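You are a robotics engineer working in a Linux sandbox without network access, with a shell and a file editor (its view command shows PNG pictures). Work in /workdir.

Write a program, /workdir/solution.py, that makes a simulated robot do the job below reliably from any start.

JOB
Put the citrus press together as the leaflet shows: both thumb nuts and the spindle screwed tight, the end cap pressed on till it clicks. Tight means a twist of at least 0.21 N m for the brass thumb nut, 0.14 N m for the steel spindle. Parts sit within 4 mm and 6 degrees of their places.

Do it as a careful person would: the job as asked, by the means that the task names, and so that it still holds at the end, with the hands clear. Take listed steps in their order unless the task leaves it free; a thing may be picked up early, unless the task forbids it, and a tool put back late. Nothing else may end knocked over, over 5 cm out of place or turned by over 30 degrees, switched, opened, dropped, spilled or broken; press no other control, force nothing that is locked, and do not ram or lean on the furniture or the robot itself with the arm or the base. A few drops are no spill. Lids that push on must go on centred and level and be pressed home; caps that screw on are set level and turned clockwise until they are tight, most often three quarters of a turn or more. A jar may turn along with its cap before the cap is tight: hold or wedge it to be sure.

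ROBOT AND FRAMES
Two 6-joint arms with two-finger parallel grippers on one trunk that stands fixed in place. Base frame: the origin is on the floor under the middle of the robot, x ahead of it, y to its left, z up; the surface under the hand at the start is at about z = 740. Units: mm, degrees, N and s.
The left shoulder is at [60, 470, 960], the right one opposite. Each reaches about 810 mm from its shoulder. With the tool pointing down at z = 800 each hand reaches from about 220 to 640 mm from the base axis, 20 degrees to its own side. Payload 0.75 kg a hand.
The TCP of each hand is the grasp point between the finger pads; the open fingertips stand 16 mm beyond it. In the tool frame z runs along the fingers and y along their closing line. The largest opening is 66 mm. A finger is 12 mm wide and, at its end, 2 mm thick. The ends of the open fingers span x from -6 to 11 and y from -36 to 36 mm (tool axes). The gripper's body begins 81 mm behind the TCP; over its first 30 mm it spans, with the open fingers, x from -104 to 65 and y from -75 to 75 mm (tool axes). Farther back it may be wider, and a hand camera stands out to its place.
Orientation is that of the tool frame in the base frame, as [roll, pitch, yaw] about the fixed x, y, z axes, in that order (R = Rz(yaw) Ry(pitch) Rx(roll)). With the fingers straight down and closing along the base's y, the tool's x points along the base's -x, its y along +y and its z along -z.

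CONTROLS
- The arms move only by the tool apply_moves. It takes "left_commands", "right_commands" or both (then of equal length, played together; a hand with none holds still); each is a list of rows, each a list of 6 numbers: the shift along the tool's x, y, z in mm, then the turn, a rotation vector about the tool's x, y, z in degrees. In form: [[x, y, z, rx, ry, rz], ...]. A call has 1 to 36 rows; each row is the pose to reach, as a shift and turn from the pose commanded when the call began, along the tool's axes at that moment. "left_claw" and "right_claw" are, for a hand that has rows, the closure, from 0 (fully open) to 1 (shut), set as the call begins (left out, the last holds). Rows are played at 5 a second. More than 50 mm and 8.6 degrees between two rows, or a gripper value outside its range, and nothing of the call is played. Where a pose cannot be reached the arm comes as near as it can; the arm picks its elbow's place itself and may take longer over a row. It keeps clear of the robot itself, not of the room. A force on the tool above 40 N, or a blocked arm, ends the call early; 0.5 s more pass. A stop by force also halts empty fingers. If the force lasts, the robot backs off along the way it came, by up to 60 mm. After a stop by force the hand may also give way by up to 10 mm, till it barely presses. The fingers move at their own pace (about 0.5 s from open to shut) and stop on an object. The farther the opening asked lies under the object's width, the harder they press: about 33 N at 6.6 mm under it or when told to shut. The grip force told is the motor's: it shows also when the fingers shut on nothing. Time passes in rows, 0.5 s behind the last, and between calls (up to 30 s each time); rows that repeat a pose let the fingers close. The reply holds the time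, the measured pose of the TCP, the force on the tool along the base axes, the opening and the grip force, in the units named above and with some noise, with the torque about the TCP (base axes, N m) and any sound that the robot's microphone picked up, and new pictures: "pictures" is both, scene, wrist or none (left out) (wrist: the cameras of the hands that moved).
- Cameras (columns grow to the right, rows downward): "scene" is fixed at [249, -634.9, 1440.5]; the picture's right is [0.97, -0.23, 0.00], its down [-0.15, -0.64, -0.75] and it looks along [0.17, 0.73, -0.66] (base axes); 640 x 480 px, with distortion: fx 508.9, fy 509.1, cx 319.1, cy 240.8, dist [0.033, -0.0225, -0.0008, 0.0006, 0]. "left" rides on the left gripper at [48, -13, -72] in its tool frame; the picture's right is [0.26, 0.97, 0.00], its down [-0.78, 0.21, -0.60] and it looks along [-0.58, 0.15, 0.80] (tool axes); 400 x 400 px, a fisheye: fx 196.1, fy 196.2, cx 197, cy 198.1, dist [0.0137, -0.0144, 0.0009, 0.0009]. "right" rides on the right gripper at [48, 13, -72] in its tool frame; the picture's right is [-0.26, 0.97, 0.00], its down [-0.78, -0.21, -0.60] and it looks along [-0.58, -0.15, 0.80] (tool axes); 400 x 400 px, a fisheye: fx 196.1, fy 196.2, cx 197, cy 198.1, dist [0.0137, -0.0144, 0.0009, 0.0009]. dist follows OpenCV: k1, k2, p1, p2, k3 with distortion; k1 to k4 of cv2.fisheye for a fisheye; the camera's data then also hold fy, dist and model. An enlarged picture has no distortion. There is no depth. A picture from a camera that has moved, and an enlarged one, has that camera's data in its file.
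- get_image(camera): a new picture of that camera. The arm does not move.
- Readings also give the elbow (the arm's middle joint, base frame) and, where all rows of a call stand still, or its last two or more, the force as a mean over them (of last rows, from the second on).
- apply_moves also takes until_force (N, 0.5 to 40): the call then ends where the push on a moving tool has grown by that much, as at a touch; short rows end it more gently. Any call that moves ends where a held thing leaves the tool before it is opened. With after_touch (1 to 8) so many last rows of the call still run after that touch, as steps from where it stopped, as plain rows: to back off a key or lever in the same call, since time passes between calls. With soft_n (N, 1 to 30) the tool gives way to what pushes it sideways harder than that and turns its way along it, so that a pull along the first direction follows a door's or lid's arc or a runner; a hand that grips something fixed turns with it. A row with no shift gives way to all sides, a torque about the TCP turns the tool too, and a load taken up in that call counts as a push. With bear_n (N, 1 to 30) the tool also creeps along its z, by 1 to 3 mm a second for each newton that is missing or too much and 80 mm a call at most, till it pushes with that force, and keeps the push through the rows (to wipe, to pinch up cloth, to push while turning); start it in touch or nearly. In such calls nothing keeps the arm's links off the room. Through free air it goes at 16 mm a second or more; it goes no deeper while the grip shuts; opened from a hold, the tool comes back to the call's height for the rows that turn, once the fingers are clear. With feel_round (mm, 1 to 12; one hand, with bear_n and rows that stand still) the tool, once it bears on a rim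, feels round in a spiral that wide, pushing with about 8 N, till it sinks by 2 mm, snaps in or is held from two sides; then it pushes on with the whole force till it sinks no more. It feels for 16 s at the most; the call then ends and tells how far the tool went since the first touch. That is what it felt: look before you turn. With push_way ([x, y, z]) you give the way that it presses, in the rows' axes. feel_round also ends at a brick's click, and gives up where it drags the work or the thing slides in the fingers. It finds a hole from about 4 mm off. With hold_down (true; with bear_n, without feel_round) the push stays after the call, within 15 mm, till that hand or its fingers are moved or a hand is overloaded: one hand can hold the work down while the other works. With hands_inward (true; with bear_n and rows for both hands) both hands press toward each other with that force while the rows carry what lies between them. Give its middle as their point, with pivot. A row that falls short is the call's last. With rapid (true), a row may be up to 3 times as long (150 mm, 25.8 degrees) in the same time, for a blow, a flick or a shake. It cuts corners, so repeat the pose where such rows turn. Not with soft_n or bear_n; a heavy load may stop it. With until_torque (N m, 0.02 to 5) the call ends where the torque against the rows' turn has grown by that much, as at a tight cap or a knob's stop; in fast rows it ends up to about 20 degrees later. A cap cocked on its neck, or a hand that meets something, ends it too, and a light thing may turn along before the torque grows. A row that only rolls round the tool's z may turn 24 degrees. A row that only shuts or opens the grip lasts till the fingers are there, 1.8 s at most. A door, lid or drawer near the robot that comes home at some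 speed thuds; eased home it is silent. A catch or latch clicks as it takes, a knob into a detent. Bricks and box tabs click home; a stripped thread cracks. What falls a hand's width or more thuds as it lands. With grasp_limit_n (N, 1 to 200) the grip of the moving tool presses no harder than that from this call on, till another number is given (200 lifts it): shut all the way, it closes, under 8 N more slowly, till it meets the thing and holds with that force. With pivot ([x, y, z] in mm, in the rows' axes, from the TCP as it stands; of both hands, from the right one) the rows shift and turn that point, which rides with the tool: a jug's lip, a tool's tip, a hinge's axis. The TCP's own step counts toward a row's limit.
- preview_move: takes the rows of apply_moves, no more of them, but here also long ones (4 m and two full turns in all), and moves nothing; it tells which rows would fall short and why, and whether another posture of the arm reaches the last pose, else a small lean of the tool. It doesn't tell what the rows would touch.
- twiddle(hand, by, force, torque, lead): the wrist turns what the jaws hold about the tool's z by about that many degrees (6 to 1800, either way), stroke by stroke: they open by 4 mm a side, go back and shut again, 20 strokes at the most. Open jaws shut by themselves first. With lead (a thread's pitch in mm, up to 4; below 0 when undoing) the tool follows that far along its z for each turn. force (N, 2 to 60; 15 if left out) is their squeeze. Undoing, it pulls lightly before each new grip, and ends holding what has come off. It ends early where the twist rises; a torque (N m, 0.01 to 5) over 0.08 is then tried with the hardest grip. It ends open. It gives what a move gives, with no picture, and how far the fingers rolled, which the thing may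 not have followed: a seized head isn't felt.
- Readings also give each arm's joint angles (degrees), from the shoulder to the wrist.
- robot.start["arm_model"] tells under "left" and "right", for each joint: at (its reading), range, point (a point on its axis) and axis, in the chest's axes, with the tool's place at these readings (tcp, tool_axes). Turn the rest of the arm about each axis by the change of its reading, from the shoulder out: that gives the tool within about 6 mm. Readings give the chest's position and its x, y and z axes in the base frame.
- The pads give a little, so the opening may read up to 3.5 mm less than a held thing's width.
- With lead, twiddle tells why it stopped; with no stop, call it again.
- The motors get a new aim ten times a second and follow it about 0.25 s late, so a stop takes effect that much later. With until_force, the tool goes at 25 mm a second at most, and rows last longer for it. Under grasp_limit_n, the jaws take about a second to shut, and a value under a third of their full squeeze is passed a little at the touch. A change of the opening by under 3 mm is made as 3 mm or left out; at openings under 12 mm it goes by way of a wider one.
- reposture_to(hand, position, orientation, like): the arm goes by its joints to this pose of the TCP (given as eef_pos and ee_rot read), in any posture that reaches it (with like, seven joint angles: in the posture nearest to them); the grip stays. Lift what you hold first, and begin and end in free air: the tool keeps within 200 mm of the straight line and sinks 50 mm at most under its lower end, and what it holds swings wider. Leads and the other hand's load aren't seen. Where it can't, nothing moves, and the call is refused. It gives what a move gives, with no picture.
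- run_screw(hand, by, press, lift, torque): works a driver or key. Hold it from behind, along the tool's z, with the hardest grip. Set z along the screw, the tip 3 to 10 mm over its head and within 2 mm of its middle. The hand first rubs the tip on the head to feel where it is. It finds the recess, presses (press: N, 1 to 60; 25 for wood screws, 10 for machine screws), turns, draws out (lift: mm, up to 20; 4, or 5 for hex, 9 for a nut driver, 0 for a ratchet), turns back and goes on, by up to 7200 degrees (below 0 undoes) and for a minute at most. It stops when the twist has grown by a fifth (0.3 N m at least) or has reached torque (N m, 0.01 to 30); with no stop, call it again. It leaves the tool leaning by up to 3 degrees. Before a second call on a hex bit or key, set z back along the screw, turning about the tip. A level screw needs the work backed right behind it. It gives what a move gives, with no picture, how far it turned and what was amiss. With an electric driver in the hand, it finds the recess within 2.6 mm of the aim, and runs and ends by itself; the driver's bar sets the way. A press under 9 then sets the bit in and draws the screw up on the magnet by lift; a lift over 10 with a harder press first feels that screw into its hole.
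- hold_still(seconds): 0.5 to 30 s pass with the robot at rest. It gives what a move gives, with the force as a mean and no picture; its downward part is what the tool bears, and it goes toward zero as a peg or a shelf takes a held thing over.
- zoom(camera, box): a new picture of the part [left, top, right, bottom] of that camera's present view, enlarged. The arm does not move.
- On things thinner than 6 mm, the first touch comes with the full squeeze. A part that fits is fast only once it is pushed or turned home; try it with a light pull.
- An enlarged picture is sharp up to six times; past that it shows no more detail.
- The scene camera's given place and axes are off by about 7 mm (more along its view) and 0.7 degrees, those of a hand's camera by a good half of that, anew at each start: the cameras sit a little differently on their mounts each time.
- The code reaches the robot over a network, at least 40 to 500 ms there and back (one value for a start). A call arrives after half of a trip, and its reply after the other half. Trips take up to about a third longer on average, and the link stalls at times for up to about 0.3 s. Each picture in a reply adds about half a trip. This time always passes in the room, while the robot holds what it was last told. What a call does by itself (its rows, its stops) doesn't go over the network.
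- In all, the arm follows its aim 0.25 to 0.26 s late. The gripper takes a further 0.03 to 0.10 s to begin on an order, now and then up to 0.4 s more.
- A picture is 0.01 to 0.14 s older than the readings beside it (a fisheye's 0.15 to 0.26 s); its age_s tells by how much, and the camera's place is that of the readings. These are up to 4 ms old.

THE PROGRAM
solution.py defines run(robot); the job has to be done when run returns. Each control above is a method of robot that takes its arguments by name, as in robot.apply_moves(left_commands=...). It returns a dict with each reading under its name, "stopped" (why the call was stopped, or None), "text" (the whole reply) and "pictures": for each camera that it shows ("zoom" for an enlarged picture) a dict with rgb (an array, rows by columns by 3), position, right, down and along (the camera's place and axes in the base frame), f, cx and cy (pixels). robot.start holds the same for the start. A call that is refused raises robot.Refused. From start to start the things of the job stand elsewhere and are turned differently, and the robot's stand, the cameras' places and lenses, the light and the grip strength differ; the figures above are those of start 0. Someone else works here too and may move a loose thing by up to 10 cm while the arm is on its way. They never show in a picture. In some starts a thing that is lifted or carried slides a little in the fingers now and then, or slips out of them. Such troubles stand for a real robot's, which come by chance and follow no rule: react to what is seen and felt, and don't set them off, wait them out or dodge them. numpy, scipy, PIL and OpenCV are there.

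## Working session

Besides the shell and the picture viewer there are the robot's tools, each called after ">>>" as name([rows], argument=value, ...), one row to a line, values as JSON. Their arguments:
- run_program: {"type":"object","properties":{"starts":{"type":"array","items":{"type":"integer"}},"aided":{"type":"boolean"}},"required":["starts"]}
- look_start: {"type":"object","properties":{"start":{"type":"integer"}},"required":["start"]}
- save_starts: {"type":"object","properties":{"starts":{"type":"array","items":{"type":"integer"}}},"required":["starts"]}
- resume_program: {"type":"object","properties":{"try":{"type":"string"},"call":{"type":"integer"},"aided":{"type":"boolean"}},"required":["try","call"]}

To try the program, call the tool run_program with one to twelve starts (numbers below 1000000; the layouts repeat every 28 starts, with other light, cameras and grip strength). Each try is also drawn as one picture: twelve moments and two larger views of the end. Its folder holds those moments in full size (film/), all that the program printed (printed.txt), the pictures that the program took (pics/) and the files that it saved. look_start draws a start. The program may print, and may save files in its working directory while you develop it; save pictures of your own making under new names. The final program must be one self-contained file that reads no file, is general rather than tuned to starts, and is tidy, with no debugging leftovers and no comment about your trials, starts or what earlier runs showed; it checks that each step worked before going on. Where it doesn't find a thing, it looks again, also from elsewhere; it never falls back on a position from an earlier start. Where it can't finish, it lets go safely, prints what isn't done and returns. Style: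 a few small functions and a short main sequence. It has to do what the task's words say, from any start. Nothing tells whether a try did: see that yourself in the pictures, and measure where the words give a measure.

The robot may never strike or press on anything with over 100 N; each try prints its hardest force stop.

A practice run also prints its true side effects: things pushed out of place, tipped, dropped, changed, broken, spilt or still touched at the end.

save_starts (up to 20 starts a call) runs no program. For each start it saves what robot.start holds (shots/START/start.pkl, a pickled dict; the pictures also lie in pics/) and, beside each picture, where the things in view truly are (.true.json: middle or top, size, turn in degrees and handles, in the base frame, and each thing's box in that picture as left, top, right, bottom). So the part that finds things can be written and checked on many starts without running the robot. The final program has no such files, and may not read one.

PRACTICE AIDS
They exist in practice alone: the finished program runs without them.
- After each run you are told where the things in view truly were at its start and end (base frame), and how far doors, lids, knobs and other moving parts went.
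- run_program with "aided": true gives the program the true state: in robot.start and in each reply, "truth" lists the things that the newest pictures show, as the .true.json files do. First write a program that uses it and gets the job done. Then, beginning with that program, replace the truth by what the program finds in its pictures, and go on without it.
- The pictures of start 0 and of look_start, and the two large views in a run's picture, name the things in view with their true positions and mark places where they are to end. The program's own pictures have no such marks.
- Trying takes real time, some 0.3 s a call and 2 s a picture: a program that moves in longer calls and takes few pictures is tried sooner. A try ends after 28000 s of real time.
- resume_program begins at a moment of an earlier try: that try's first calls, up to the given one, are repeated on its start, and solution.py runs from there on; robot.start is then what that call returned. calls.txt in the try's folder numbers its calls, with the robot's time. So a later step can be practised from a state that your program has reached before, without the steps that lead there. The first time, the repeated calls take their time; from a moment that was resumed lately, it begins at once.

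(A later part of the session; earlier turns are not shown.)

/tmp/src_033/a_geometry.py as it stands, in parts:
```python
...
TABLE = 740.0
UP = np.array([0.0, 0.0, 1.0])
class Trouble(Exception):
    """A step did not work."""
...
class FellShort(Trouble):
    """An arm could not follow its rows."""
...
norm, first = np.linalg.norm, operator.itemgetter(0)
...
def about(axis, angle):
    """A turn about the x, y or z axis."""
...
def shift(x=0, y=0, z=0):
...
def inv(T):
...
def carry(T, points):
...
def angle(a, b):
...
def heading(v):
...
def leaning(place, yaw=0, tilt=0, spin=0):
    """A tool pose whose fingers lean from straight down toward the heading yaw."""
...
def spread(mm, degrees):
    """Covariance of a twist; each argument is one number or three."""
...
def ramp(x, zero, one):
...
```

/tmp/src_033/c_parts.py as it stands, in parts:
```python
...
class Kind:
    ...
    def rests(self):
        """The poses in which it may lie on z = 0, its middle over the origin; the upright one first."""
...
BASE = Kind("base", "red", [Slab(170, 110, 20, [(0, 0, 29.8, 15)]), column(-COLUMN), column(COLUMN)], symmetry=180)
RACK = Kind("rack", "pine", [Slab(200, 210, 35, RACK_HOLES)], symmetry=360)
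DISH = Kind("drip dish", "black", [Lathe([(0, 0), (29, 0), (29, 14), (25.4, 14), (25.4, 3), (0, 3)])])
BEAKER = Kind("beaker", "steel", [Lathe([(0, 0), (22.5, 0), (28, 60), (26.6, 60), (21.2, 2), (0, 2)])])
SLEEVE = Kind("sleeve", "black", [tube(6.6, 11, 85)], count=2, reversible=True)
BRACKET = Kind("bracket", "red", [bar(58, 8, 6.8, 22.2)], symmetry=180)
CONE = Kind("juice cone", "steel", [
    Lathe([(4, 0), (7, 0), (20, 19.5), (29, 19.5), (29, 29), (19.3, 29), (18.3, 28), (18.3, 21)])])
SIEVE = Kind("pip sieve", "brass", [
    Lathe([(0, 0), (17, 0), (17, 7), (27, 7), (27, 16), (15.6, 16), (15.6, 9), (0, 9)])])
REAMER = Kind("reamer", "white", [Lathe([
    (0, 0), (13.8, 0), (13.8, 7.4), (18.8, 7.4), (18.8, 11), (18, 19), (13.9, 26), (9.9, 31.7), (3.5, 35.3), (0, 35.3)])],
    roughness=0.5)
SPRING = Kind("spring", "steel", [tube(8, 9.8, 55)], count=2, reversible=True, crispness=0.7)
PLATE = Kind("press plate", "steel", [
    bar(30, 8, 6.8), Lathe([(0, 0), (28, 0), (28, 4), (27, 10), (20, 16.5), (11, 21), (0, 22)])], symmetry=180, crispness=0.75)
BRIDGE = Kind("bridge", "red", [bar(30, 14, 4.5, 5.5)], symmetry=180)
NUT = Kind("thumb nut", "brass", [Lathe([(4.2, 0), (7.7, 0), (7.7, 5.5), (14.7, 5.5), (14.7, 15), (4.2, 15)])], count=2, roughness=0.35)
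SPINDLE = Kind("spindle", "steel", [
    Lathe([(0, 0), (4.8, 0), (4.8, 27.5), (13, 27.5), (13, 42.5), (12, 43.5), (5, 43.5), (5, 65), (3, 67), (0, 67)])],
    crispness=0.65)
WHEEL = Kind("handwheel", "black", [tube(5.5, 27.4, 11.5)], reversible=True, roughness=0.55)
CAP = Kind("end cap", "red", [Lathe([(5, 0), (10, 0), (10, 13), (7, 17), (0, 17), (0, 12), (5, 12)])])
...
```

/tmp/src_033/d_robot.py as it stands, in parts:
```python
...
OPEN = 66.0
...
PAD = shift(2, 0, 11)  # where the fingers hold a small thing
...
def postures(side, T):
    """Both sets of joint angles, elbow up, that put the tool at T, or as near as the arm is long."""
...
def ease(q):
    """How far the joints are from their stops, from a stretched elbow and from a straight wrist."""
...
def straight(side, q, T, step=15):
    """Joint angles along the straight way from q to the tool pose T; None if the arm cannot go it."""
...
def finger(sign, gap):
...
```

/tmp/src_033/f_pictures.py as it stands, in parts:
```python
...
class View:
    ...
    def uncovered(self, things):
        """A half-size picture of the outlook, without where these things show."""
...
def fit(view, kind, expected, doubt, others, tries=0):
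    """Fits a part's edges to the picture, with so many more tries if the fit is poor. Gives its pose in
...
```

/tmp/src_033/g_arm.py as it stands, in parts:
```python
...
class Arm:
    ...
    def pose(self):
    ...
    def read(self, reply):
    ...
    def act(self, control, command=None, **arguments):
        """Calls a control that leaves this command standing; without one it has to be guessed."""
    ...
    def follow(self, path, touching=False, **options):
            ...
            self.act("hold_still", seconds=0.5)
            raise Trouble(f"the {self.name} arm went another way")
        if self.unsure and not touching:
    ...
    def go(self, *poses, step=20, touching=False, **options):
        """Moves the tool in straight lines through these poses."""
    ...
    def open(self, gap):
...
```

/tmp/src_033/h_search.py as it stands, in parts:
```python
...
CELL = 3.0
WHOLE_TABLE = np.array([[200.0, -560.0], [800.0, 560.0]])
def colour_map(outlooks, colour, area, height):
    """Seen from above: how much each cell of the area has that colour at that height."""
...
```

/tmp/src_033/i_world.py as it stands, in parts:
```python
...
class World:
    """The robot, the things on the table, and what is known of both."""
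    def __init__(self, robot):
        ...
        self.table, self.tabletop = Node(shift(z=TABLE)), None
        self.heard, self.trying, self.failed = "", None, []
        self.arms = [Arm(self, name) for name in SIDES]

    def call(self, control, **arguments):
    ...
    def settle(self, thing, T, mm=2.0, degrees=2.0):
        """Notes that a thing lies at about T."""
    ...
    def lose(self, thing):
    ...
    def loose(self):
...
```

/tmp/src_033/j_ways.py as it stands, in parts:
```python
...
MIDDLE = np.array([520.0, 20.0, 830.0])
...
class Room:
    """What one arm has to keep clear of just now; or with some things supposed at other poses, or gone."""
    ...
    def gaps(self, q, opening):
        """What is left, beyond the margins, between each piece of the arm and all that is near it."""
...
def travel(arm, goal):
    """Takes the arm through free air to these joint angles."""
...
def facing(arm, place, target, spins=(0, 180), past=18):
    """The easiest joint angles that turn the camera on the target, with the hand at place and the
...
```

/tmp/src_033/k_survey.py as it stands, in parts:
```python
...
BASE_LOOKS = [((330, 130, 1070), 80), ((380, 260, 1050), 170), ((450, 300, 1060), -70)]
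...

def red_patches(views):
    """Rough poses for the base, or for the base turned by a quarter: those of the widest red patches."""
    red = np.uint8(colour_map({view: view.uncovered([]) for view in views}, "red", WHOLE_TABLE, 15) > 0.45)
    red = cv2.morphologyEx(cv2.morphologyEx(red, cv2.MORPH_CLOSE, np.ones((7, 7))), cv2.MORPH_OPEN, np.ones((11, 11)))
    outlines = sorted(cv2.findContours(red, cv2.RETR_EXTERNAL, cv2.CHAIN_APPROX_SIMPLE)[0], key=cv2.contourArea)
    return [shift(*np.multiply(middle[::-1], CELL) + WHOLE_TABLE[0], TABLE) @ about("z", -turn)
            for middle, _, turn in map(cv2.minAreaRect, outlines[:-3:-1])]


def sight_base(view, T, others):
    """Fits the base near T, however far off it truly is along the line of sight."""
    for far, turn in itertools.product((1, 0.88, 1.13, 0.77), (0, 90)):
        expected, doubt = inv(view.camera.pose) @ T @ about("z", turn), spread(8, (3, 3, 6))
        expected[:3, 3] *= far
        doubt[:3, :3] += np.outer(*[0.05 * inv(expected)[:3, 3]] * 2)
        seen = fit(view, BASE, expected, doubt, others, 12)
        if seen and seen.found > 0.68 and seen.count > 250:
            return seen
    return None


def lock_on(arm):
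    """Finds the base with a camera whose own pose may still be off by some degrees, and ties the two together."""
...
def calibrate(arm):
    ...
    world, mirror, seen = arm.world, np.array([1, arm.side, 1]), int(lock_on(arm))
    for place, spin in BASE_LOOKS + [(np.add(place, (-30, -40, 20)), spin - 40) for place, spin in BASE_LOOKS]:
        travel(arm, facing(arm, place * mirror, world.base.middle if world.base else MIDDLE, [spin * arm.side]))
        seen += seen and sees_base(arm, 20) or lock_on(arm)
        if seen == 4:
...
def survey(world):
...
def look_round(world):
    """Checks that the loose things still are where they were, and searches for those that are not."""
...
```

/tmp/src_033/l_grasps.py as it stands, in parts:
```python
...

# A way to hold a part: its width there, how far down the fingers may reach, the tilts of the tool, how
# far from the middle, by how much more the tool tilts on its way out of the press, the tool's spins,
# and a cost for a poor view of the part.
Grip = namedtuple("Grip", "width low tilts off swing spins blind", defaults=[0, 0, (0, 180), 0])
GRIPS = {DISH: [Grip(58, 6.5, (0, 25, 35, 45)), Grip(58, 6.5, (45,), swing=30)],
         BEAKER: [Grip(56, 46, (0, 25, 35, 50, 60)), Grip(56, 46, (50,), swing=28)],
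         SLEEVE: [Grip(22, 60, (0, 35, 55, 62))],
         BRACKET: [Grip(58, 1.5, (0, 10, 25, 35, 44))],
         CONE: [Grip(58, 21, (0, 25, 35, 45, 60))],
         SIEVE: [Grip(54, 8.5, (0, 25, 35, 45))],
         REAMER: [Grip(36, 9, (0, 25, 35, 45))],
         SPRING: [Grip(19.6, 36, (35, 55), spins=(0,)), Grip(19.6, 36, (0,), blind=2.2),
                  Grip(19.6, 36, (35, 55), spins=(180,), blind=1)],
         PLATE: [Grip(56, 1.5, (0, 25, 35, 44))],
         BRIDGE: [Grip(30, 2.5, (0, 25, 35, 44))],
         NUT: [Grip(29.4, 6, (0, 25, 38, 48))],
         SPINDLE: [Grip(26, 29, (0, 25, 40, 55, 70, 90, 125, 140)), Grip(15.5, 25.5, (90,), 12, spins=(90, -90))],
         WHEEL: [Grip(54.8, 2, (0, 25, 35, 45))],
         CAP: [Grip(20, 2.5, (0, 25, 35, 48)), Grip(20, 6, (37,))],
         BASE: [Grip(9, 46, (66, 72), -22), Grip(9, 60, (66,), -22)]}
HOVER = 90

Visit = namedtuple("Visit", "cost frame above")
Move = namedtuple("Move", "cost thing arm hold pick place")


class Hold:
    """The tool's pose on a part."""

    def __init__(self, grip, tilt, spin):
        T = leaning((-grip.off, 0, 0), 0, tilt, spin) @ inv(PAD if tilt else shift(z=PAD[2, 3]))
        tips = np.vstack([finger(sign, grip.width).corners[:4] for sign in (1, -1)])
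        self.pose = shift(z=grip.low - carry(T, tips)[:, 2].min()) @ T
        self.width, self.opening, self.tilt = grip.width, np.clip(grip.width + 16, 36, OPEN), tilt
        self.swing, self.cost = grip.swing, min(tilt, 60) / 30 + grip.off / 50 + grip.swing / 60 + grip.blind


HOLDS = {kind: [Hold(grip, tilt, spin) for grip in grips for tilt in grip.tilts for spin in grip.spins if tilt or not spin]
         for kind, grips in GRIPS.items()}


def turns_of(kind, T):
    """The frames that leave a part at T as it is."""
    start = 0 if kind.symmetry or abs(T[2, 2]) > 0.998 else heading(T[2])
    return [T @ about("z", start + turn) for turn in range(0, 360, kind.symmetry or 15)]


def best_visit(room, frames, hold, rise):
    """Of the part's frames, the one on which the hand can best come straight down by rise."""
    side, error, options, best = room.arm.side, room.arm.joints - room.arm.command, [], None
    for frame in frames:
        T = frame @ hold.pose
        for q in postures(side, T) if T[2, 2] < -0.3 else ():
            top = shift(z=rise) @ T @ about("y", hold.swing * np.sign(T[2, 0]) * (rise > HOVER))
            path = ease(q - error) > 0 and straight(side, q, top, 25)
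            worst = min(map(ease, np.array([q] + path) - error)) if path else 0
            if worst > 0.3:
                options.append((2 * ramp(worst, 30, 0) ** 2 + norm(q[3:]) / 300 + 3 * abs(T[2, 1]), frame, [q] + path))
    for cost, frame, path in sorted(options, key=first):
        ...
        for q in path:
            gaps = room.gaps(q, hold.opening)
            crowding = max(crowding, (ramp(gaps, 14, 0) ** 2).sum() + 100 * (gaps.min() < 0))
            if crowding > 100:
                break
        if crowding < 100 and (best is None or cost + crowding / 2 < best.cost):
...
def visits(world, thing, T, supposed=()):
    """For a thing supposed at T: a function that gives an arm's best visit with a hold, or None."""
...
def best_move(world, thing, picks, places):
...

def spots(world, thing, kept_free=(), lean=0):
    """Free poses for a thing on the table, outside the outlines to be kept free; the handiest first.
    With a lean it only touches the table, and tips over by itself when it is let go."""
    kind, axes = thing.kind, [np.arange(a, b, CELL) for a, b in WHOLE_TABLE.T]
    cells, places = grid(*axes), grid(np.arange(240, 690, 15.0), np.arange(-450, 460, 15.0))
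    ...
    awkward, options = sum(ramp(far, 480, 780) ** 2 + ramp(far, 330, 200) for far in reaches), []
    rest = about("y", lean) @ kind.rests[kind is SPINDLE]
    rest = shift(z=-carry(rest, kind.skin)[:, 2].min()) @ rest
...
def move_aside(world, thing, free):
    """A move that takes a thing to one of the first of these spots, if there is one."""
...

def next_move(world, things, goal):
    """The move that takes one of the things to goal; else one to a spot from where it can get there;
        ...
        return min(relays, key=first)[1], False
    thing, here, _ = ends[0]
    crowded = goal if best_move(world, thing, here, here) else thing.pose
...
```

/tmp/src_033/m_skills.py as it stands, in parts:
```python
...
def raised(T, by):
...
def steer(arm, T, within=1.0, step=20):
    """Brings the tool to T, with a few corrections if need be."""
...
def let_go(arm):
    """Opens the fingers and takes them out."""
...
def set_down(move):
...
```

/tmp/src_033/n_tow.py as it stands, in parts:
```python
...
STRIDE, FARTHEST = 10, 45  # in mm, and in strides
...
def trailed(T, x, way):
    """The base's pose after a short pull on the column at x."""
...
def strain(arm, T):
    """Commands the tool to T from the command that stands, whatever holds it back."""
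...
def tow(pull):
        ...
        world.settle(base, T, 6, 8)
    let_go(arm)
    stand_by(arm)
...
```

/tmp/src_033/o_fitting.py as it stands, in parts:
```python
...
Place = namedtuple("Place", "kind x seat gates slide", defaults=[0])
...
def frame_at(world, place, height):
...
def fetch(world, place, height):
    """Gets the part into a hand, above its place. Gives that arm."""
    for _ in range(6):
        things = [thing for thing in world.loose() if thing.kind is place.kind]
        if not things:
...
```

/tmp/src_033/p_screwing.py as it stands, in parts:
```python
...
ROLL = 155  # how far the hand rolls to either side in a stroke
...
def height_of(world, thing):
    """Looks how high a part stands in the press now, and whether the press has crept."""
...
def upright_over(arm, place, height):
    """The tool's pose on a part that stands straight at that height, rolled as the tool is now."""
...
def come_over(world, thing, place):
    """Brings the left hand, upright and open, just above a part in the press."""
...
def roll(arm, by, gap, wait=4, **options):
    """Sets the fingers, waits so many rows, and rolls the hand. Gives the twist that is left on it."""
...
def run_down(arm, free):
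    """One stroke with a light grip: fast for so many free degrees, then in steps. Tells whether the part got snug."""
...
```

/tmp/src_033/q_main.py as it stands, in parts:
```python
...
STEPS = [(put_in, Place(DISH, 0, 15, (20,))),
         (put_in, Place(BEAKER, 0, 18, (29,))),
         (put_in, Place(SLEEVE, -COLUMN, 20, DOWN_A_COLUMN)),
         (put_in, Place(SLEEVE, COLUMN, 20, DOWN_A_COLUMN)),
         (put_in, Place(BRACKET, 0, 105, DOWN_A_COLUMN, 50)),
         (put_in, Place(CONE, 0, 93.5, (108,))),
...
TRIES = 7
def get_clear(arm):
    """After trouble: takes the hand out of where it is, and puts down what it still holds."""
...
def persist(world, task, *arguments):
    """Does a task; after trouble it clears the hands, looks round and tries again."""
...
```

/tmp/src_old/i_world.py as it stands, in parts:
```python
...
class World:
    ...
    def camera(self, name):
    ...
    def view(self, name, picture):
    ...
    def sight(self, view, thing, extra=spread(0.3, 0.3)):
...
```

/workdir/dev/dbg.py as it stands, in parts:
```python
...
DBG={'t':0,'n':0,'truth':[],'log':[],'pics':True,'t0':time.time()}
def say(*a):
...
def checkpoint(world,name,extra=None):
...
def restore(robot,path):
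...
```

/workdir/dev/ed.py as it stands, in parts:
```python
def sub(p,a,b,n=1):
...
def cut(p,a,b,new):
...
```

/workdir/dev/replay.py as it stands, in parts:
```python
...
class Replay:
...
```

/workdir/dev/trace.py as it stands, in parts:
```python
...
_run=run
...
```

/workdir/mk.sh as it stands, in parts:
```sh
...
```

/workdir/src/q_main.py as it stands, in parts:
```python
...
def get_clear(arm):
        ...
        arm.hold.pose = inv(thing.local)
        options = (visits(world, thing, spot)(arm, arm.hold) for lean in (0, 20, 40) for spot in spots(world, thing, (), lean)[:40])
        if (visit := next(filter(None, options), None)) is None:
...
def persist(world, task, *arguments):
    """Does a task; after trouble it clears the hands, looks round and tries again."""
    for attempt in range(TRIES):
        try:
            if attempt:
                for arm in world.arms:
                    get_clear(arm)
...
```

View /tmp/m.png

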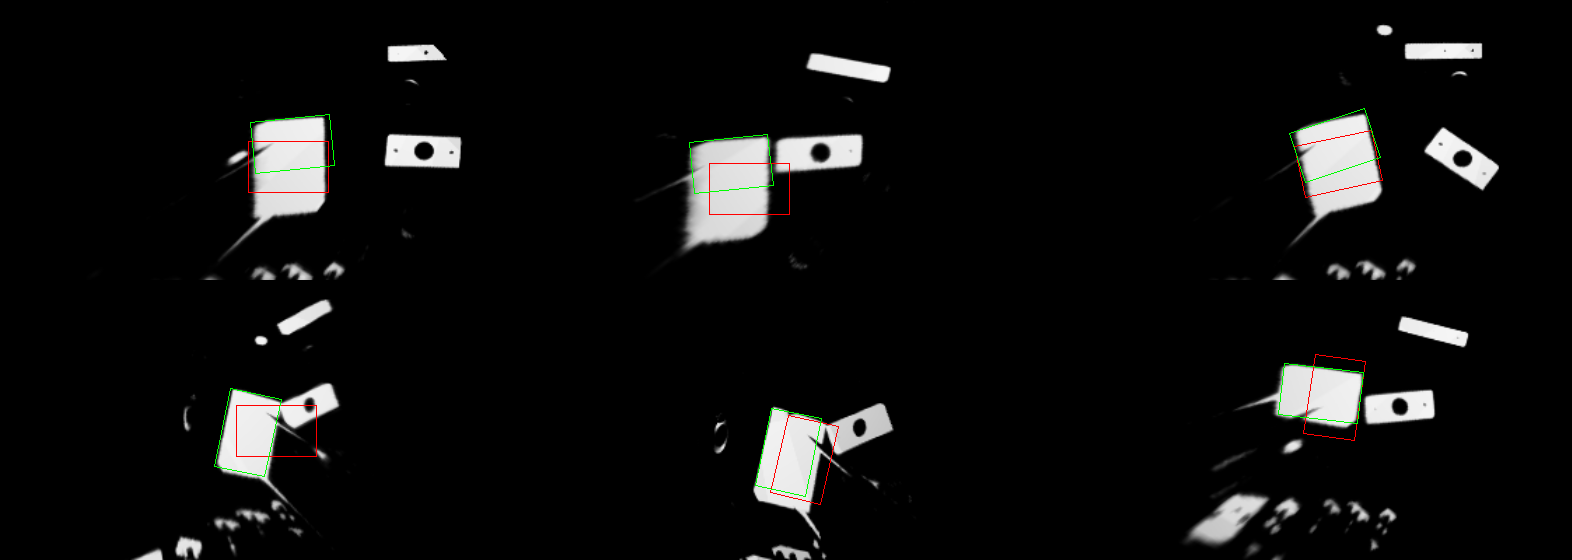

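```bash
cd /workdir; cat > /tmp/t3.py <<'E'
exec(open('/tmp/t.py').read().split('for run in')[0])
def cores(views):
    red = np.uint8(colour_map({view: view.uncovered([]) for view in views}, "red", WHOLE_TABLE, 15) > 0.45)
    depth = cv2.distanceTransform(cv2.morphologyEx(red, cv2.MORPH_CLOSE, np.ones((7, 7))), cv2.DIST_L2, 5)
    outlines = cv2.findContours(np.uint8(depth > 0.62 * depth.max()), cv2.RETR_EXTERNAL, cv2.CHAIN_APPROX_SIMPLE)[0]
    return [shift(*np.multiply(middle[::-1], CELL) + WHOLE_TABLE[0], TABLE) @ about("z", 90 * (wide > high) - turn)
            for middle, (wide, high), turn in map(cv2.minAreaRect, sorted(outlines, key=cv2.contourArea)[:-3:-1])]
for run in sys.argv[1:]:
    L=open(run+'/dbg.txt').read().split('\n');ns=[int(l.split('#')[1].split()[0]) for l in L if 'sight' in l and int(l.split('#')[1].split()[0])<135]
    if not ns: continue
    w=World(Replay(run));group=[];last=None
    for a,v in views_of(run,w,max(ns)):
        if last is not None and v.n!=last+1: group=[]
        last=v.n
        if v.n in ns and v.n-1 not in ns:
            T=cores(group)[0];out=[]
            for tilt in (3,6):
              o=[]
              for far in (1,.88,1.13,.77):
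                expected, doubt = inv(v.camera.pose) @ T, spread(8, (tilt, tilt, 6))
                expected[:3, 3] *= far
                doubt[:3, :3] += np.outer(*[0.05 * inv(expected)[:3, 3]] * 2)
                s = fit(v, BASE, expected, doubt, [], 12);o.append('%.2f'%(s.found if s else 0))
              out.append(' '.join(o))
            print(run[9:],a.name[0],v.n,T[:2,3].round(),round(heading(T[:2,0])),' | '.join(out),flush=True)
        group.append(v)
E
(python3 /tmp/t3.py runs/033_start{21,13,14} > /tmp/a.txt 2>&1 & python3 /tmp/t3.py runs/033_start{16,18,20,22,23} > /tmp/b.txt 2>&1; wait); cat /tmp/a.txt /tmp/b.txt
```

```text
start21 l 12 [502.  56.] -24 0.80 0.33 0.79 0.24 | 0.37 0.32 0.80 0.27
start21 r 69 [533. -26.] -16 0.73 0.73 0.42 0.29 | 0.73 0.36 0.73 0.30
start21 r 77 [589.  21.] -17 0.42 0.49 0.50 0.34 | 0.74 0.75 0.35 0.38
start21 r 88 [502. -14.] -15 0.82 0.81 0.67 0.30 | 0.78 0.31 0.81 0.28
start21 r 97 [492. -48.] -16 0.79 0.31 0.79 0.30 | 0.79 0.29 0.79 0.27
start21 r 105 [596.   8.] -14 0.40 0.74 0.28 0.44 | 0.77 0.74 0.45 0.31
start21 r 113 [556. -20.] -17 0.81 0.80 0.50 0.36 | 0.82 0.80 0.69 0.27
start21 r 124 [501. -33.] -16 0.81 0.36 0.81 0.26 | 0.81 0.34 0.81 0.26
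start13 l 12 [475.  11.] 88 0.86 0.40 0.83 0.32 | 0.86 0.34 0.83 0.30
start13 r 68 [475.  -7.] 88 0.88 0.88 0.82 0.30 | 0.87 0.33 0.45 0.26
start14 l 12 [557.  56.] 0 0.76 0.75 0.76 0.75 | 0.48 0.76 0.35 0.35
start14 r 68 [475.  47.] 6 0.72 0.72 0.71 0.24 | 0.71 0.35 0.72 0.24
start16 l 12 [464. -14.] -90 0.85 0.41 0.83 0.28 | 0.85 0.67 0.84 0.36
start16 r 69 [448. -64.] -90 0.75 0.75 0.75 0.27 | 0.75 0.31 0.75 0.25
start18 l 12 [ 605. -121.] -2 0.78 0.78 0.78 0.78 | 0.39 0.79 0.33 0.35
start18 r 68 [557. -18.] 0 0.86 0.86 0.52 0.53 | 0.86 0.81 0.85 0.32
start20 l 12 [446.  22.] 81 0.79 0.27 0.78 0.25 | 0.80 0.34 0.75 0.25
start20 r 69 [491.  19.] -90 0.80 0.76 0.49 0.33 | 0.78 0.84 0.36 0.31
start22 l 12 [550.  64.] 13 0.72 0.72 0.72 0.72 | 0.72 0.72 0.31 0.27
start22 r 69 [509.  91.] 10 0.75 0.42 0.75 0.32 | 0.75 0.38 0.75 0.26
start23 l 12 [ 544. -105.] -14 0.78 0.78 0.77 0.29 | 0.79 0.32 0.78 0.25
start23 r 68 [ 549. -105.] -21 0.79 0.59 0.79 0.71 | 0.82 0.82 0.71 0.25
```

```bash
cd /workdir; cat > /tmp/e.py <<'E'
exec(open('/workdir/dev/ed.py').read())
cut('k_survey.py','def red_patches','def lock_on','''def red_patches(views):
    """Rough poses for the base: those of the widest red patches, without what hangs on to them."""
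    red = np.uint8(colour_map({view: view.uncovered([]) for view in views}, "red", WHOLE_TABLE, 15) > 0.45)
    depth = cv2.distanceTransform(cv2.morphologyEx(red, cv2.MORPH_CLOSE, np.ones((7, 7))), cv2.DIST_L2, 5)
    cores = cv2.findContours(np.uint8(depth > 0.62 * depth.max()), cv2.RETR_EXTERNAL, cv2.CHAIN_APPROX_SIMPLE)[0]
    return [shift(*np.multiply(middle[::-1], CELL) + WHOLE_TABLE[0], TABLE) @ about("z", 90 * (wide > high) - turn)
            for middle, (wide, high), turn in map(cv2.minAreaRect, sorted(cores, key=cv2.contourArea)[:-3:-1])]


def sight_base(view, T, others):
    """Fits the base near T, however far off it truly is along the line of sight."""
    for (tilt, turn), far in itertools.product(((3, 0), (6, 0), (4, 90)), (1, 0.88, 1.13, 0.77)):
        expected, doubt = inv(view.camera.pose) @ T @ about("z", turn), spread(8, (tilt, tilt, 6))
        expected[:3, 3] *= far
        doubt[:3, :3] += np.outer(*[0.05 * inv(expected)[:3, 3]] * 2)
        seen = fit(view, BASE, expected, doubt, others, 12)
        if seen and seen.found > 0.68 and seen.count > 250:
            return seen
    return None


''')
sub('k_survey.py','''    for place, spin in BASE_LOOKS + [(np.add(place, (-30, -40, 20)), spin - 40) for place, spin in BASE_LOOKS]:
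        travel(arm, facing(arm, place * mirror, world.base.middle if world.base else MIDDLE, [spin * arm.side]))
''','''    for k, (place, spin) in itertools.product((0, 1, -0.5), BASE_LOOKS):
        place, spin = np.add(place, (-30 * k, -40 * k, 20 * abs(k))) * mirror, (spin - 40 * k) * arm.side
        travel(arm, facing(arm, place, world.base.middle if world.base else MIDDLE, [spin]))
''')
sub('g_arm.py','raise Trouble(f"the {self.name} arm went another way")','raise FellShort(f"the {self.name} arm went another way")')
cut('n_tow.py','    try:\n        for far','    let_go(arm)','''    with contextlib.suppress(Trouble):  # an arm that is held back too far ends this pull early
        for far in STRIDE * np.minimum(np.arange(1.5, strides + 4, 1.5), strides + 0.5):
            before, aim = arm.pose, shift(*pull.way * far) @ start
            strain(arm, shift(*lead) @ aim)
            lead = np.clip(lead + (aim - arm.pose)[:3, 3] * [0.7, 0.7, 0], -70, 70)
            T = trailed(T, pull.x, (arm.pose - before)[:3, 3] * [0.88, 0.88, 0])
    arm.way_out = shift(*(arm.pose - start)[:2, 3]) @ out
    world.settle(base, T, 6, 8)
    strain(arm, arm.pose)
''')
cut('l_grasps.py','# A way to hold','HOVER = 90','''# A way to hold a part: its width there, how far down the fingers may reach, the tilts of the tool, how
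# far from the middle, by how much more the tool tilts on its way out of the press, the tool's spins,
# and a cost for a poor view or hold of the part.
Grip = namedtuple("Grip", "width low tilts off swing spins poor", defaults=[(0, 0), 0, (0, 180), 0])
GRIPS = {DISH: [Grip(58, 6.5, (0, 25, 35, 45)), Grip(58, 6.5, (45,), swing=30)],
         BEAKER: [Grip(56, 46, (0, 25, 35, 50, 60)), Grip(56, 46, (50,), swing=28)],
         SLEEVE: [Grip(22, 60, (0, 35, 55, 62))],
         BRACKET: [Grip(58, 1.5, (0, 10, 25, 35, 44))],
         CONE: [Grip(58, 21, (0, 25, 35, 45, 60))],
         SIEVE: [Grip(54, 8.5, (0, 25, 35, 45))],
         REAMER: [Grip(36, 9, (0, 25, 35, 45)), Grip(36, 5, (70,), poor=1)],
         SPRING: [Grip(19.6, 36, (35, 55), spins=(0,)), Grip(19.6, 36, (0,), poor=2.2),
                  Grip(19.6, 36, (35, 55), spins=(180,), poor=1)],
         PLATE: [Grip(56, 1.5, (0, 25, 35, 44))],
         BRIDGE: [Grip(30, 2.5, (0, 25, 35, 44))],
         NUT: [Grip(29.4, 6, (0, 25, 38, 48))],
         SPINDLE: [Grip(26, 29, (0, 25, 40, 55, 70, 90, 125, 140))] + [
             Grip(15.5, 25.5, (90,), (-12, aside), spins=(90, -90), poor=0.25 + abs(aside) / 6) for aside in (0, -6, 6)],
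         WHEEL: [Grip(54.8, 2, (0, 25, 35, 45))],
         CAP: [Grip(20, 2.5, (0, 25, 35, 48)), Grip(20, 6, (37,))],
         BASE: [Grip(9, 46, (66, 72), (22, 0)), Grip(9, 60, (66,), (22, 0))]}
# For parts that have fallen upside down: the width, and how far down the fingers may reach.
UPSIDE_DOWN = {DISH: (58, 2), BEAKER: (50.5, 30), CONE: (58, 1.5), SIEVE: (54, 1.5), NUT: (29.4, 1.5), CAP: (20, 4)}
''')
cut('l_grasps.py','class Hold','def best_visit','''class Hold:
    """The tool's pose on a part that stands at rest."""

    def __init__(self, grip, tilt, spin, rest=np.eye(4)):
        T = leaning((*grip.off, 0), 0, tilt, spin) @ inv(PAD if tilt else shift(z=PAD[2, 3]))
        tips = np.vstack([finger(sign, grip.width).corners[:4] for sign in (1, -1)])
        self.pose = inv(rest) @ shift(z=grip.low - carry(T, tips)[:, 2].min()) @ T
        self.width, self.opening, self.tilt = grip.width, np.clip(grip.width + 16, 36, OPEN), tilt
        self.swing, self.cost = grip.swing, min(tilt, 60) / 30 + grip.swing / 60 + grip.poor


def holds_on(grips, rest=np.eye(4)):
    return [Hold(grip, tilt, spin, rest) for grip in grips for tilt in grip.tilts for spin in grip.spins if tilt or not spin]


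HOLDS = {kind: holds_on(grips) for kind, grips in GRIPS.items()}
for each, (width, low) in UPSIDE_DOWN.items():
    HOLDS[each] += holds_on([Grip(width, low, (0, 25, 40, 48))], each.rests[-1])


def upside_down(thing):
    return thing.kind in UPSIDE_DOWN and thing.pose[2, 2] < -0.8


def turns_of(kind, T):
    """The frames that leave a part at T as it is."""
    level = kind.symmetry or abs(T[2, 2]) > 0.998
    step = kind.symmetry or (5 if abs(T[2, 2]) < 0.2 else 15)
    return [T @ about("z", turn + (0 if level else heading(T[2]))) for turn in range(0, 360, step)]


''')
sub('l_grasps.py','''            gaps = room.gaps(q, hold.opening)
            crowding = max(crowding, (ramp(gaps, 14, 0) ** 2).sum() + 100 * (gaps.min() < 0))
''','''            gaps = room.gaps(q, hold.opening)
            lacking = max(-gaps.min(), 0)
            crowding = max(crowding, (ramp(gaps, 14, 0) ** 2).sum() + 3 * lacking + 100 * (lacking > room.arm.world.leeway))
''')
sub('i_world.py','''        self.heard, self.trying, self.failed = "", None, []
''','''        self.heard, self.trying, self.failed = "", None, []
        self.leeway = 0  # by how much a grasp may cut into the margins
''')
sub('q_main.py','''    for attempt in range(TRIES):
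        try:
''','''    for attempt in range(TRIES):
        world.leeway = max(attempt - 1, 0)
        try:
''')
sub('q_main.py','for lean in (0, 20, 40) for spot in spots(world, thing, (), lean)[:40])','for lean in (0, 90, 20, 40, 180) for spot in spots(world, thing, (), lean)[:40])')
sub('l_grasps.py','''def spots(world, thing, kept_free=(), lean=0):
    """Free poses for a thing on the table, outside the outlines to be kept free; the handiest first.
    With a lean it only touches the table, and tips over by itself when it is let go."""
''','''def spots(world, thing, kept_free=(), lean=None):
    """Free poses for a thing on the table, outside the outlines to be kept free; the handiest first.
    At a lean at which it cannot rest, it tips over by itself when it is let go."""
''')
cut('l_grasps.py','    rest = about("y", lean) @ kind.rests','        under = ','''    lean = (180 if upside_down(thing) else 90 * (kind is SPINDLE)) if lean is None else lean
    rest = next((T for T in kind.rests if abs(angle(T[:3, 2], UP) - lean) < 8), about("y", lean))
    rest = shift(z=-carry(rest, kind.skin)[:, 2].min()) @ rest
    for yaw in np.arange(0, kind.symmetry or 1, 15) if abs(rest[2, 2]) > 0.99 else np.arange(0, 360, 45):
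''')
cut('l_grasps.py','def next_move','    thing, here, _ = ends[0]','''def relay(world, thing, here, there, lean=None):
    """The best move of a thing to a spot from where a second move takes it there; (cost, move) or None."""
    relays = []
    for spot in spots(world, thing, (), lean)[:40 + 2 * (lean or 0)] if best_move(world, thing, here, here) else ():
        between = visits(world, thing, spot)
        second = len(relays) < 3 and best_move(world, thing, between, there)
        if move := second and best_move(world, thing, here, between):
            relays.append((move.cost + second.cost, move))
    return min(relays, key=first, default=None)


def turn_over(world, thing):
    """A move that lays an upside-down thing on its side, from where it can be stood up; or takes it to more room."""
    upright = visits(world, thing, spots(world, thing, (), 0)[0])
    found = relay(world, thing, visits(world, thing, thing.pose), upright, 90)
    return found[1] if found else move_aside(world, thing, spots(world, thing))


def next_move(world, things, goal):
    """The move that takes one of the things to goal; else one to a spot from where it can get there;
    else one that makes room. Tells whether it is the first of these."""
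    ends = [(thing, visits(world, thing, thing.pose), visits(world, thing, goal)) for thing in things]
    if direct := [move for end in ends if (move := best_move(world, *end))]:
        return min(direct, key=first), True
    if relays := [found for end in ends if (found := relay(world, *end))]:
        return min(relays, key=first)[1], False
    if move := upside_down(things[0]) and turn_over(world, things[0]):
        return move, False
''')
sub('o_fitting.py','    for _ in range(6):\n        things','    for _ in range(8):\n        things')
E
python3 /tmp/e.py; ./mk.sh dev/trace.py; cat > /tmp/u.py <<'E'
exec(open('/workdir/dev/s3.py').read().split("if __name__")[0])
def plan(w,kind,place):
    goal=frame_at(w,place,place.seat);t0=time.time()
    for _ in range(6):
        try: m,final=next_move(w,[t for t in w.loose() if t.kind is kind],goal)
        except Trouble as e: print(e);break
        print('  ',m.thing.kind.name,m.arm.name,m.hold.tilt,'cost %.1f'%m.cost,m.thing.middle.round(),'->',m.place.frame[:3,3].round(),round(angle(m.place.frame[:3,2],UP)),round(heading(m.place.frame[:2,2])),'%.0f s'%(time.time()-t0),flush=True)
        if final: break
        w.settle(m.thing,m.place.frame)
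if __name__=='__main__':
  for lee in (0,2):
    w=restore(None,'runs/033_start14/ck_nut+.pkl');w.leeway=lee;plan(w,SPINDLE,STEPS[14][1])
  w=restore(None,'runs/033_start20/ck_nut-.pkl');w.leeway=0;plan(w,NUT,STEPS[13][1])
E
python3 /tmp/u.py
```

```text
2360 solution.pyTraceback (most recent call last):
  File "/tmp/u.py", line 1, in <module>
    exec(open('/workdir/dev/s3.py').read().split("if __name__")[0])
    ~~~~^^^^^^^^^^^^^^^^^^^^^^^^^^^^^^^^^^^^^^^^^^^^^^^^^^^^^^^^^^^
  File "<string>", line 2
    exec(open('/workdir/dev/s1.py').read().split("
                                                 ^
SyntaxError: unterminated string literal (detected at line 2)
```

```bash
cd /workdir; sed -i "1s/.*/exec(open('\/workdir\/dev\/lib.py').read());exec(open('\/workdir\/src\/q_main.py').read())/" /tmp/u.py; head -3 dev/lib.py | tail -2 >/dev/null; python3 /tmp/u.py
```

```text
the spindle cannot be got to its place
the spindle cannot be got to its place
   thumb nut left 40 cost 4.0 [401. 210. 748.] -> [338. 300. 754.] 90 0 11 s
   thumb nut left 48 cost 3.1 [345. 300. 755.] -> [432.  91. 969.] 0 149 12 s
```

```bash
cd /workdir; cat > /tmp/u2.py <<'E'
exec(open('/workdir/dev/lib.py').read())
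w=restore(None,'runs/033_start14/ck_nut+.pkl')
sp=[t for t in w.things if t.kind is SPINDLE][0]
a=w.arms[1];room=Room(a);err=a.joints-a.command
for h in HOLDS[SPINDLE][-6:]:
    res=[]
    for fr in turns_of(SPINDLE,sp.pose):
        T=fr@h.pose
        if T[2,2]>-.3: continue
        for q in postures(-1,T):
            e=ease(q-err)
            if e>-3:
                path=straight(-1,q,shift(z=90)@T,25)
                res.append((float(room.gaps(q,h.opening).min().round(1)),round(e),round(angle(T[:3,2],-UP)),path and round(min(ease(p-err) for p in path)),q.round().tolist()))
    print(sorted(res,reverse=True)[:3])
E
python3 /tmp/u2.py
```

```text
[(-4.3, -3, 30, None, [41.0, 73.0, 25.0, 164.0, -55.0, 34.0]), (-4.3, -3, 30, None, [41.0, 73.0, 25.0, -16.0, 55.0, -146.0]), (-4.4, 3, 35, 6, [41.0, 67.0, 40.0, 157.0, -44.0, 41.0])]
[(-5.3, 2, 35, 5, [41.0, 68.0, 38.0, 157.0, -45.0, -140.0]), (-5.3, 2, 35, 5, [41.0, 68.0, 38.0, -23.0, 45.0, 40.0]), (-5.6, 6, 40, 8, [42.0, 65.0, 47.0, 148.0, -37.0, -131.0])]
[(-4.4, 0, 30, 2, [41.0, 71.0, 31.0, 163.0, -52.0, 35.0]), (-4.4, 0, 30, 2, [41.0, 71.0, 31.0, -17.0, 52.0, -145.0]), (-5.3, 4, 35, 7, [42.0, 66.0, 43.0, 156.0, -42.0, 42.0])]
[(-4.9, -2, 30, -1, [41.0, 72.0, 28.0, 163.0, -54.0, -146.0]), (-4.9, -2, 30, -1, [41.0, 72.0, 28.0, -17.0, 54.0, 34.0]), (-5.7, 4, 35, 6, [41.0, 67.0, 41.0, 157.0, -43.0, -139.0])]
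[(-2.4, 2, 35, 4, [41.0, 68.0, 36.0, 158.0, -46.0, 40.0]), (-2.4, 2, 35, 4, [41.0, 68.0, 36.0, -22.0, 46.0, -140.0]), (-4.2, 5, 40, 8, [42.0, 65.0, 46.0, 149.0, -37.0, 49.0])]
[(-4.3, 5, 40, 7, [42.0, 65.0, 44.0, 150.0, -38.0, -132.0]), (-4.3, 5, 40, 7, [42.0, 65.0, 44.0, -30.0, 38.0, 48.0]), (-4.3, 1, 35, 3, [41.0, 70.0, 34.0, 158.0, -47.0, -141.0])]
```

```bash
cd /workdir; cat > /tmp/e.py <<'E'
exec(open('/workdir/dev/ed.py').read())
cut('l_grasps.py','         SPINDLE: [Grip(26','         WHEEL','''         SPINDLE: [Grip(26, 29, (0, 25, 40, 55, 70, 90, 125, 140)), Grip(15.5, 25.5, (90,), (-12, 0), spins=(90, -90), poor=0.25),
                   *(Grip(15.5, 25.5, (90,), (-8.5, 10 * side), spins=(90 * side,), poor=2) for side in (1, -1))],
''')
sub('q_main.py','world.leeway = max(attempt - 1, 0)','world.leeway = np.clip(attempt - 1, 0, 3)')
E
python3 /tmp/e.py; sed -i 's/HOLDS\[SPINDLE\]\[-6:\]/HOLDS[SPINDLE][-2:]/; s/^    res=\[\]/    res=[];print(carry(h.pose,finger(1,15.5).corners[:4]).round(1).tolist())/' /tmp/u2.py; python3 /tmp/u2.py; python3 /tmp/u.py
```

```text
[[-3.5, 5.0, 43.0], [-3.5, 5.0, 45.0], [-3.5, 19.0, 43.0], [-3.5, 19.0, 45.0]]
[(0.2, 0, 35, 2, [41.0, 71.0, 32.0, 159.0, -48.0, 38.0]), (0.2, 0, 35, 2, [41.0, 71.0, 32.0, -21.0, 48.0, -142.0]), (-2.3, 4, 40, 6, [42.0, 66.0, 43.0, 150.0, -38.0, 47.0])]
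[[-3.5, -5.0, 27.5], [-3.5, -5.0, 25.5], [-3.5, -19.0, 27.5], [-3.5, -19.0, 25.5]]
[(-6.0, -2, 30, 1, [41.0, 72.0, 29.0, 163.0, -53.0, -145.0]), (-6.0, -2, 30, 1, [41.0, 72.0, 29.0, -17.0, 53.0, 35.0]), (-6.9, 3, 35, 6, [42.0, 67.0, 41.0, 156.0, -43.0, -138.0])]
the spindle cannot be got to its place
the spindle cannot be got to its place
   thumb nut left 40 cost 4.0 [401. 210. 748.] -> [338. 300. 754.] 90 0 11 s
   thumb nut left 48 cost 3.1 [345. 300. 755.] -> [432.  91. 969.] 0 149 12 s
```

```bash
cd /workdir; cat > /tmp/u3.py <<'E'
exec(open('/tmp/u.py').read().split("if __name__")[0])
for lee in (0,1,2,3):
    w=restore(None,'runs/033_start14/ck_nut+.pkl');w.leeway=lee
    sp=[t for t in w.things if t.kind is SPINDLE][0];here=visits(w,sp,sp.pose)
    print(lee,[(a.name[0],HOLDS[SPINDLE].index(h),round(v.cost,1)) for a in w.arms for h in HOLDS[SPINDLE] if (v:=here(a,h))])
plan(w,SPINDLE,STEPS[14][1])
w=restore(None,'runs/033_start14/ck_survey.pkl');w.leeway=0;sp=[t for t in w.things if t.kind is SPINDLE][0];print(sp.middle,heading(sp.pose[:2,2]),[t.middle for t in w.things if t.kind is RACK])
E
python3 /tmp/u3.py; grep MISSING runs/033_start14/dbg.txt | grep -o "spind([^)]*)\|rack([^)]*)" | tr '\n' ' '
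```

```text
0 []
1 []
2 []
3 [('r', 17, np.float64(7.4))]
   spindle right 90 cost 12.5 [626. -51. 753.] -> [309. -84. 753.] 90 135 7 s
   spindle left 70 cost 3.7 [285. -60. 753.] -> [397. 142. 943.] 0 149 9 s
[626.23 -50.14 753.  ] -77.21924984310687 [array([ 511.14, -161.5 ,  757.49])]
rack(511,-161,-0) rack(502,363,-0) spind(626,-50,13,T90) rack(511,-162,-0) rack(396,141,105) spind(626,-50,13,T90) rack(511,-161,-0) rack(397,142,105) spind(625,-51,13,T90) rack(511,-161,-0) rack(397,142,105) spind(626,-50,13,T90) rack(511,-161,-0) rack(397,142,105) spind(626,-50,13,T90) rack(511,-161,-0) rack(397,142,105) spind(626,-51,13,T90) rack(511,-161,-0) rack(397,142,105) spind(626,-50,13,T90) rack(511,-161,-0) rack(397,142,105) spind(626,-50,13,T90) rack(511,-161,-0) rack(397,142,105) spind(626,-50,13,T90) 
```

```bash
cd /workdir; sed -i 's/            if worst > 0.3:/            if path and worst > 0.3 - leeway:/; s/100 \* (lacking > room.arm.world.leeway))/100 * (lacking > leeway))/; s/path = ease(q - error) > 0 and straight/path = ease(q - error) > -leeway and straight/; s/    side, error, options, best = room.arm.side, room.arm.joints - room.arm.command, \[\], None/    side, error, leeway, options, best = room.arm.side, room.arm.joints - room.arm.command, room.arm.world.leeway, [], None/' src/l_grasps.py; python3 /tmp/u3.py; cat > dev/y1.py <<'E'
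START=int(os.getcwd().split('start')[-1].split('_')[0]) if 'start' in os.getcwd() else 0
def exp_torque(world):
    persist(world, bring_base_near); persist(world, *STEPS[11])
    place, thread = STEPS[12][1:]
    thing = persist(world, put_in, place); arm = come_over(world, thing, place); snug=False
    for _ in range(22):
        roll(arm, -ROLL - arm.command[5], arm.hold.opening)
        left = height_of(world, thing) - thread.end
        steer(arm, upright_over(arm, place, thread.end + left), 1.2, step=8)
        if snug and left < 1.5: break
        snug = run_down(arm, 360 * (left - 0.5) / thread.pitch) or left < 0.3
        thing.local = raised(thing.local, -np.clip(left, 0, thread.pitch * ROLL / 180))
    checkpoint(world,'snug')
    for rep_ in range(2):
      for dx,dz,step in ((0,0,2),(-2.5,0,2),(-5,0,2),(2,0,2),(0,-4.5,2),(-2.5,-4.5,2),(-2.5,-4.5,1),(-2.5,-4.5,6)):
        roll(arm, (-100,20)[rep_] - arm.command[5], arm.hold.opening)
        height_of(world, thing)
        T=upright_over(arm, place, thread.end + dz)@shift(dx)
        steer(arm, T, 0.7, step=8)
        free=[roll(arm,2,arm.hold.opening,0) for _ in range(4)]
        at=(inv(arm.pose)@thing.pose)[:3,3]
        tw=[roll(arm, 1, 0, 6, grasp_limit_n=200)];g=arm.gap
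        for _ in range(9): tw.append(roll(arm,step,0,0))
        say('TRIAL',dx,dz,step,'at',at.round(1),'free',np.array(free),'tw',np.array(tw),'gap',g,arm.gap,DBG['r']['left_grasp_force'])
    roll(arm, -arm.command[5], arm.hold.opening)
    steer(arm, upright_over(arm, place, thread.end-3), 0.7, step=8)
    for tq in (0.22,0.3,0.45):
        r=arm.act('twiddle',hand='left',by=30,force=60,torque=tq,lead=1.25);say('TWIDDLE',tq,[l for l in r['text'].split('\n') if not re.match('(left|right)_|chest|time',l)])
    let_go(arm)
def flip_to(world,thing,lean):
    for k in range(4):
        goal=spots(world,thing,(),lean)[0]
        if angle(thing.pose[:3,2],UP)>lean-15: return
        here=visits(world,thing,thing.pose)
        m=move_aside(world,thing,spots(world,thing,(),lean))
        if not m:
            f=relay(world,thing,here,visits(world,thing,goal),90);m=f[1] if f else move_aside(world,thing,spots(world,thing,(),0))
        if not m: say('NO MOVE');return
        set_down(m)
def exp_flip(world,kinds):
    for kind in kinds:
        def one(world,_):
            thing=min((t for t in world.loose() if t.kind is kind),key=lambda t:t.pose[2,2])
            flip_to(world,thing,180)
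        def back(world,_):
            for _ in range(5):
                thing=min((t for t in world.loose() if t.kind is kind),key=lambda t:t.pose[2,2])
                say('STATE',kind.name,round(angle(thing.pose[:3,2],UP)))
                if thing.pose[2,2]>.99: return
                set_down(next_move(world,[thing],spots(world,thing,(),0)[0])[0])
        try:
            globals()['TRIES']=2
            try: persist(world,one,Place(kind,0,0,0))
            except Trouble: [get_clear(a) for a in world.arms]
            for t in [t for t in world.loose() if t.kind is kind]: world.lose(t)
            look_round(world);globals()['TRIES']=3
            persist(world,back,Place(kind,0,0,0))
        except Exception: say(traceback.format_exc()[-600:])
def exp_spindle(world):
    def go(world,_):
        t=[t for t in world.loose() if t.kind is SPINDLE][0]
        m=move_aside(world,t,spots(world,t))
        if not m: raise Trouble('no move')
        set_down(m)
    persist(world,go,STEPS[14][1])
def main(robot):
    if START in (21,): return _run(robot)
    world=World(robot);survey(world)
    if START in (12,13,8): exp_torque(world)
    if START==14: exp_spindle(world);exp_flip(world,[NUT,DISH])
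    if START==16: exp_flip(world,[CAP,SIEVE,NUT])
    if START==6: exp_flip(world,[CONE,BEAKER,CAP])
    if START==7: exp_flip(world,[DISH,NUT,SIEVE])
def run(robot): guarded(main,robot)
E
./mk.sh dev/trace.py dev/y1.py
```

```text
0 []
1 [('r', 17, np.float64(4.0))]
2 [('r', 17, np.float64(4.0))]
3 [('r', 17, np.float64(4.0))]
   spindle right 90 cost 9.1 [626. -51. 753.] -> [309. -84. 753.] 90 135 9 s
   spindle left 70 cost 3.7 [285. -60. 753.] -> [397. 142. 943.] 0 149 11 s
[626.23 -50.14 753.  ] -77.21924984310687 [array([ 511.14, -161.5 ,  757.49])]
2434 solution.py
```

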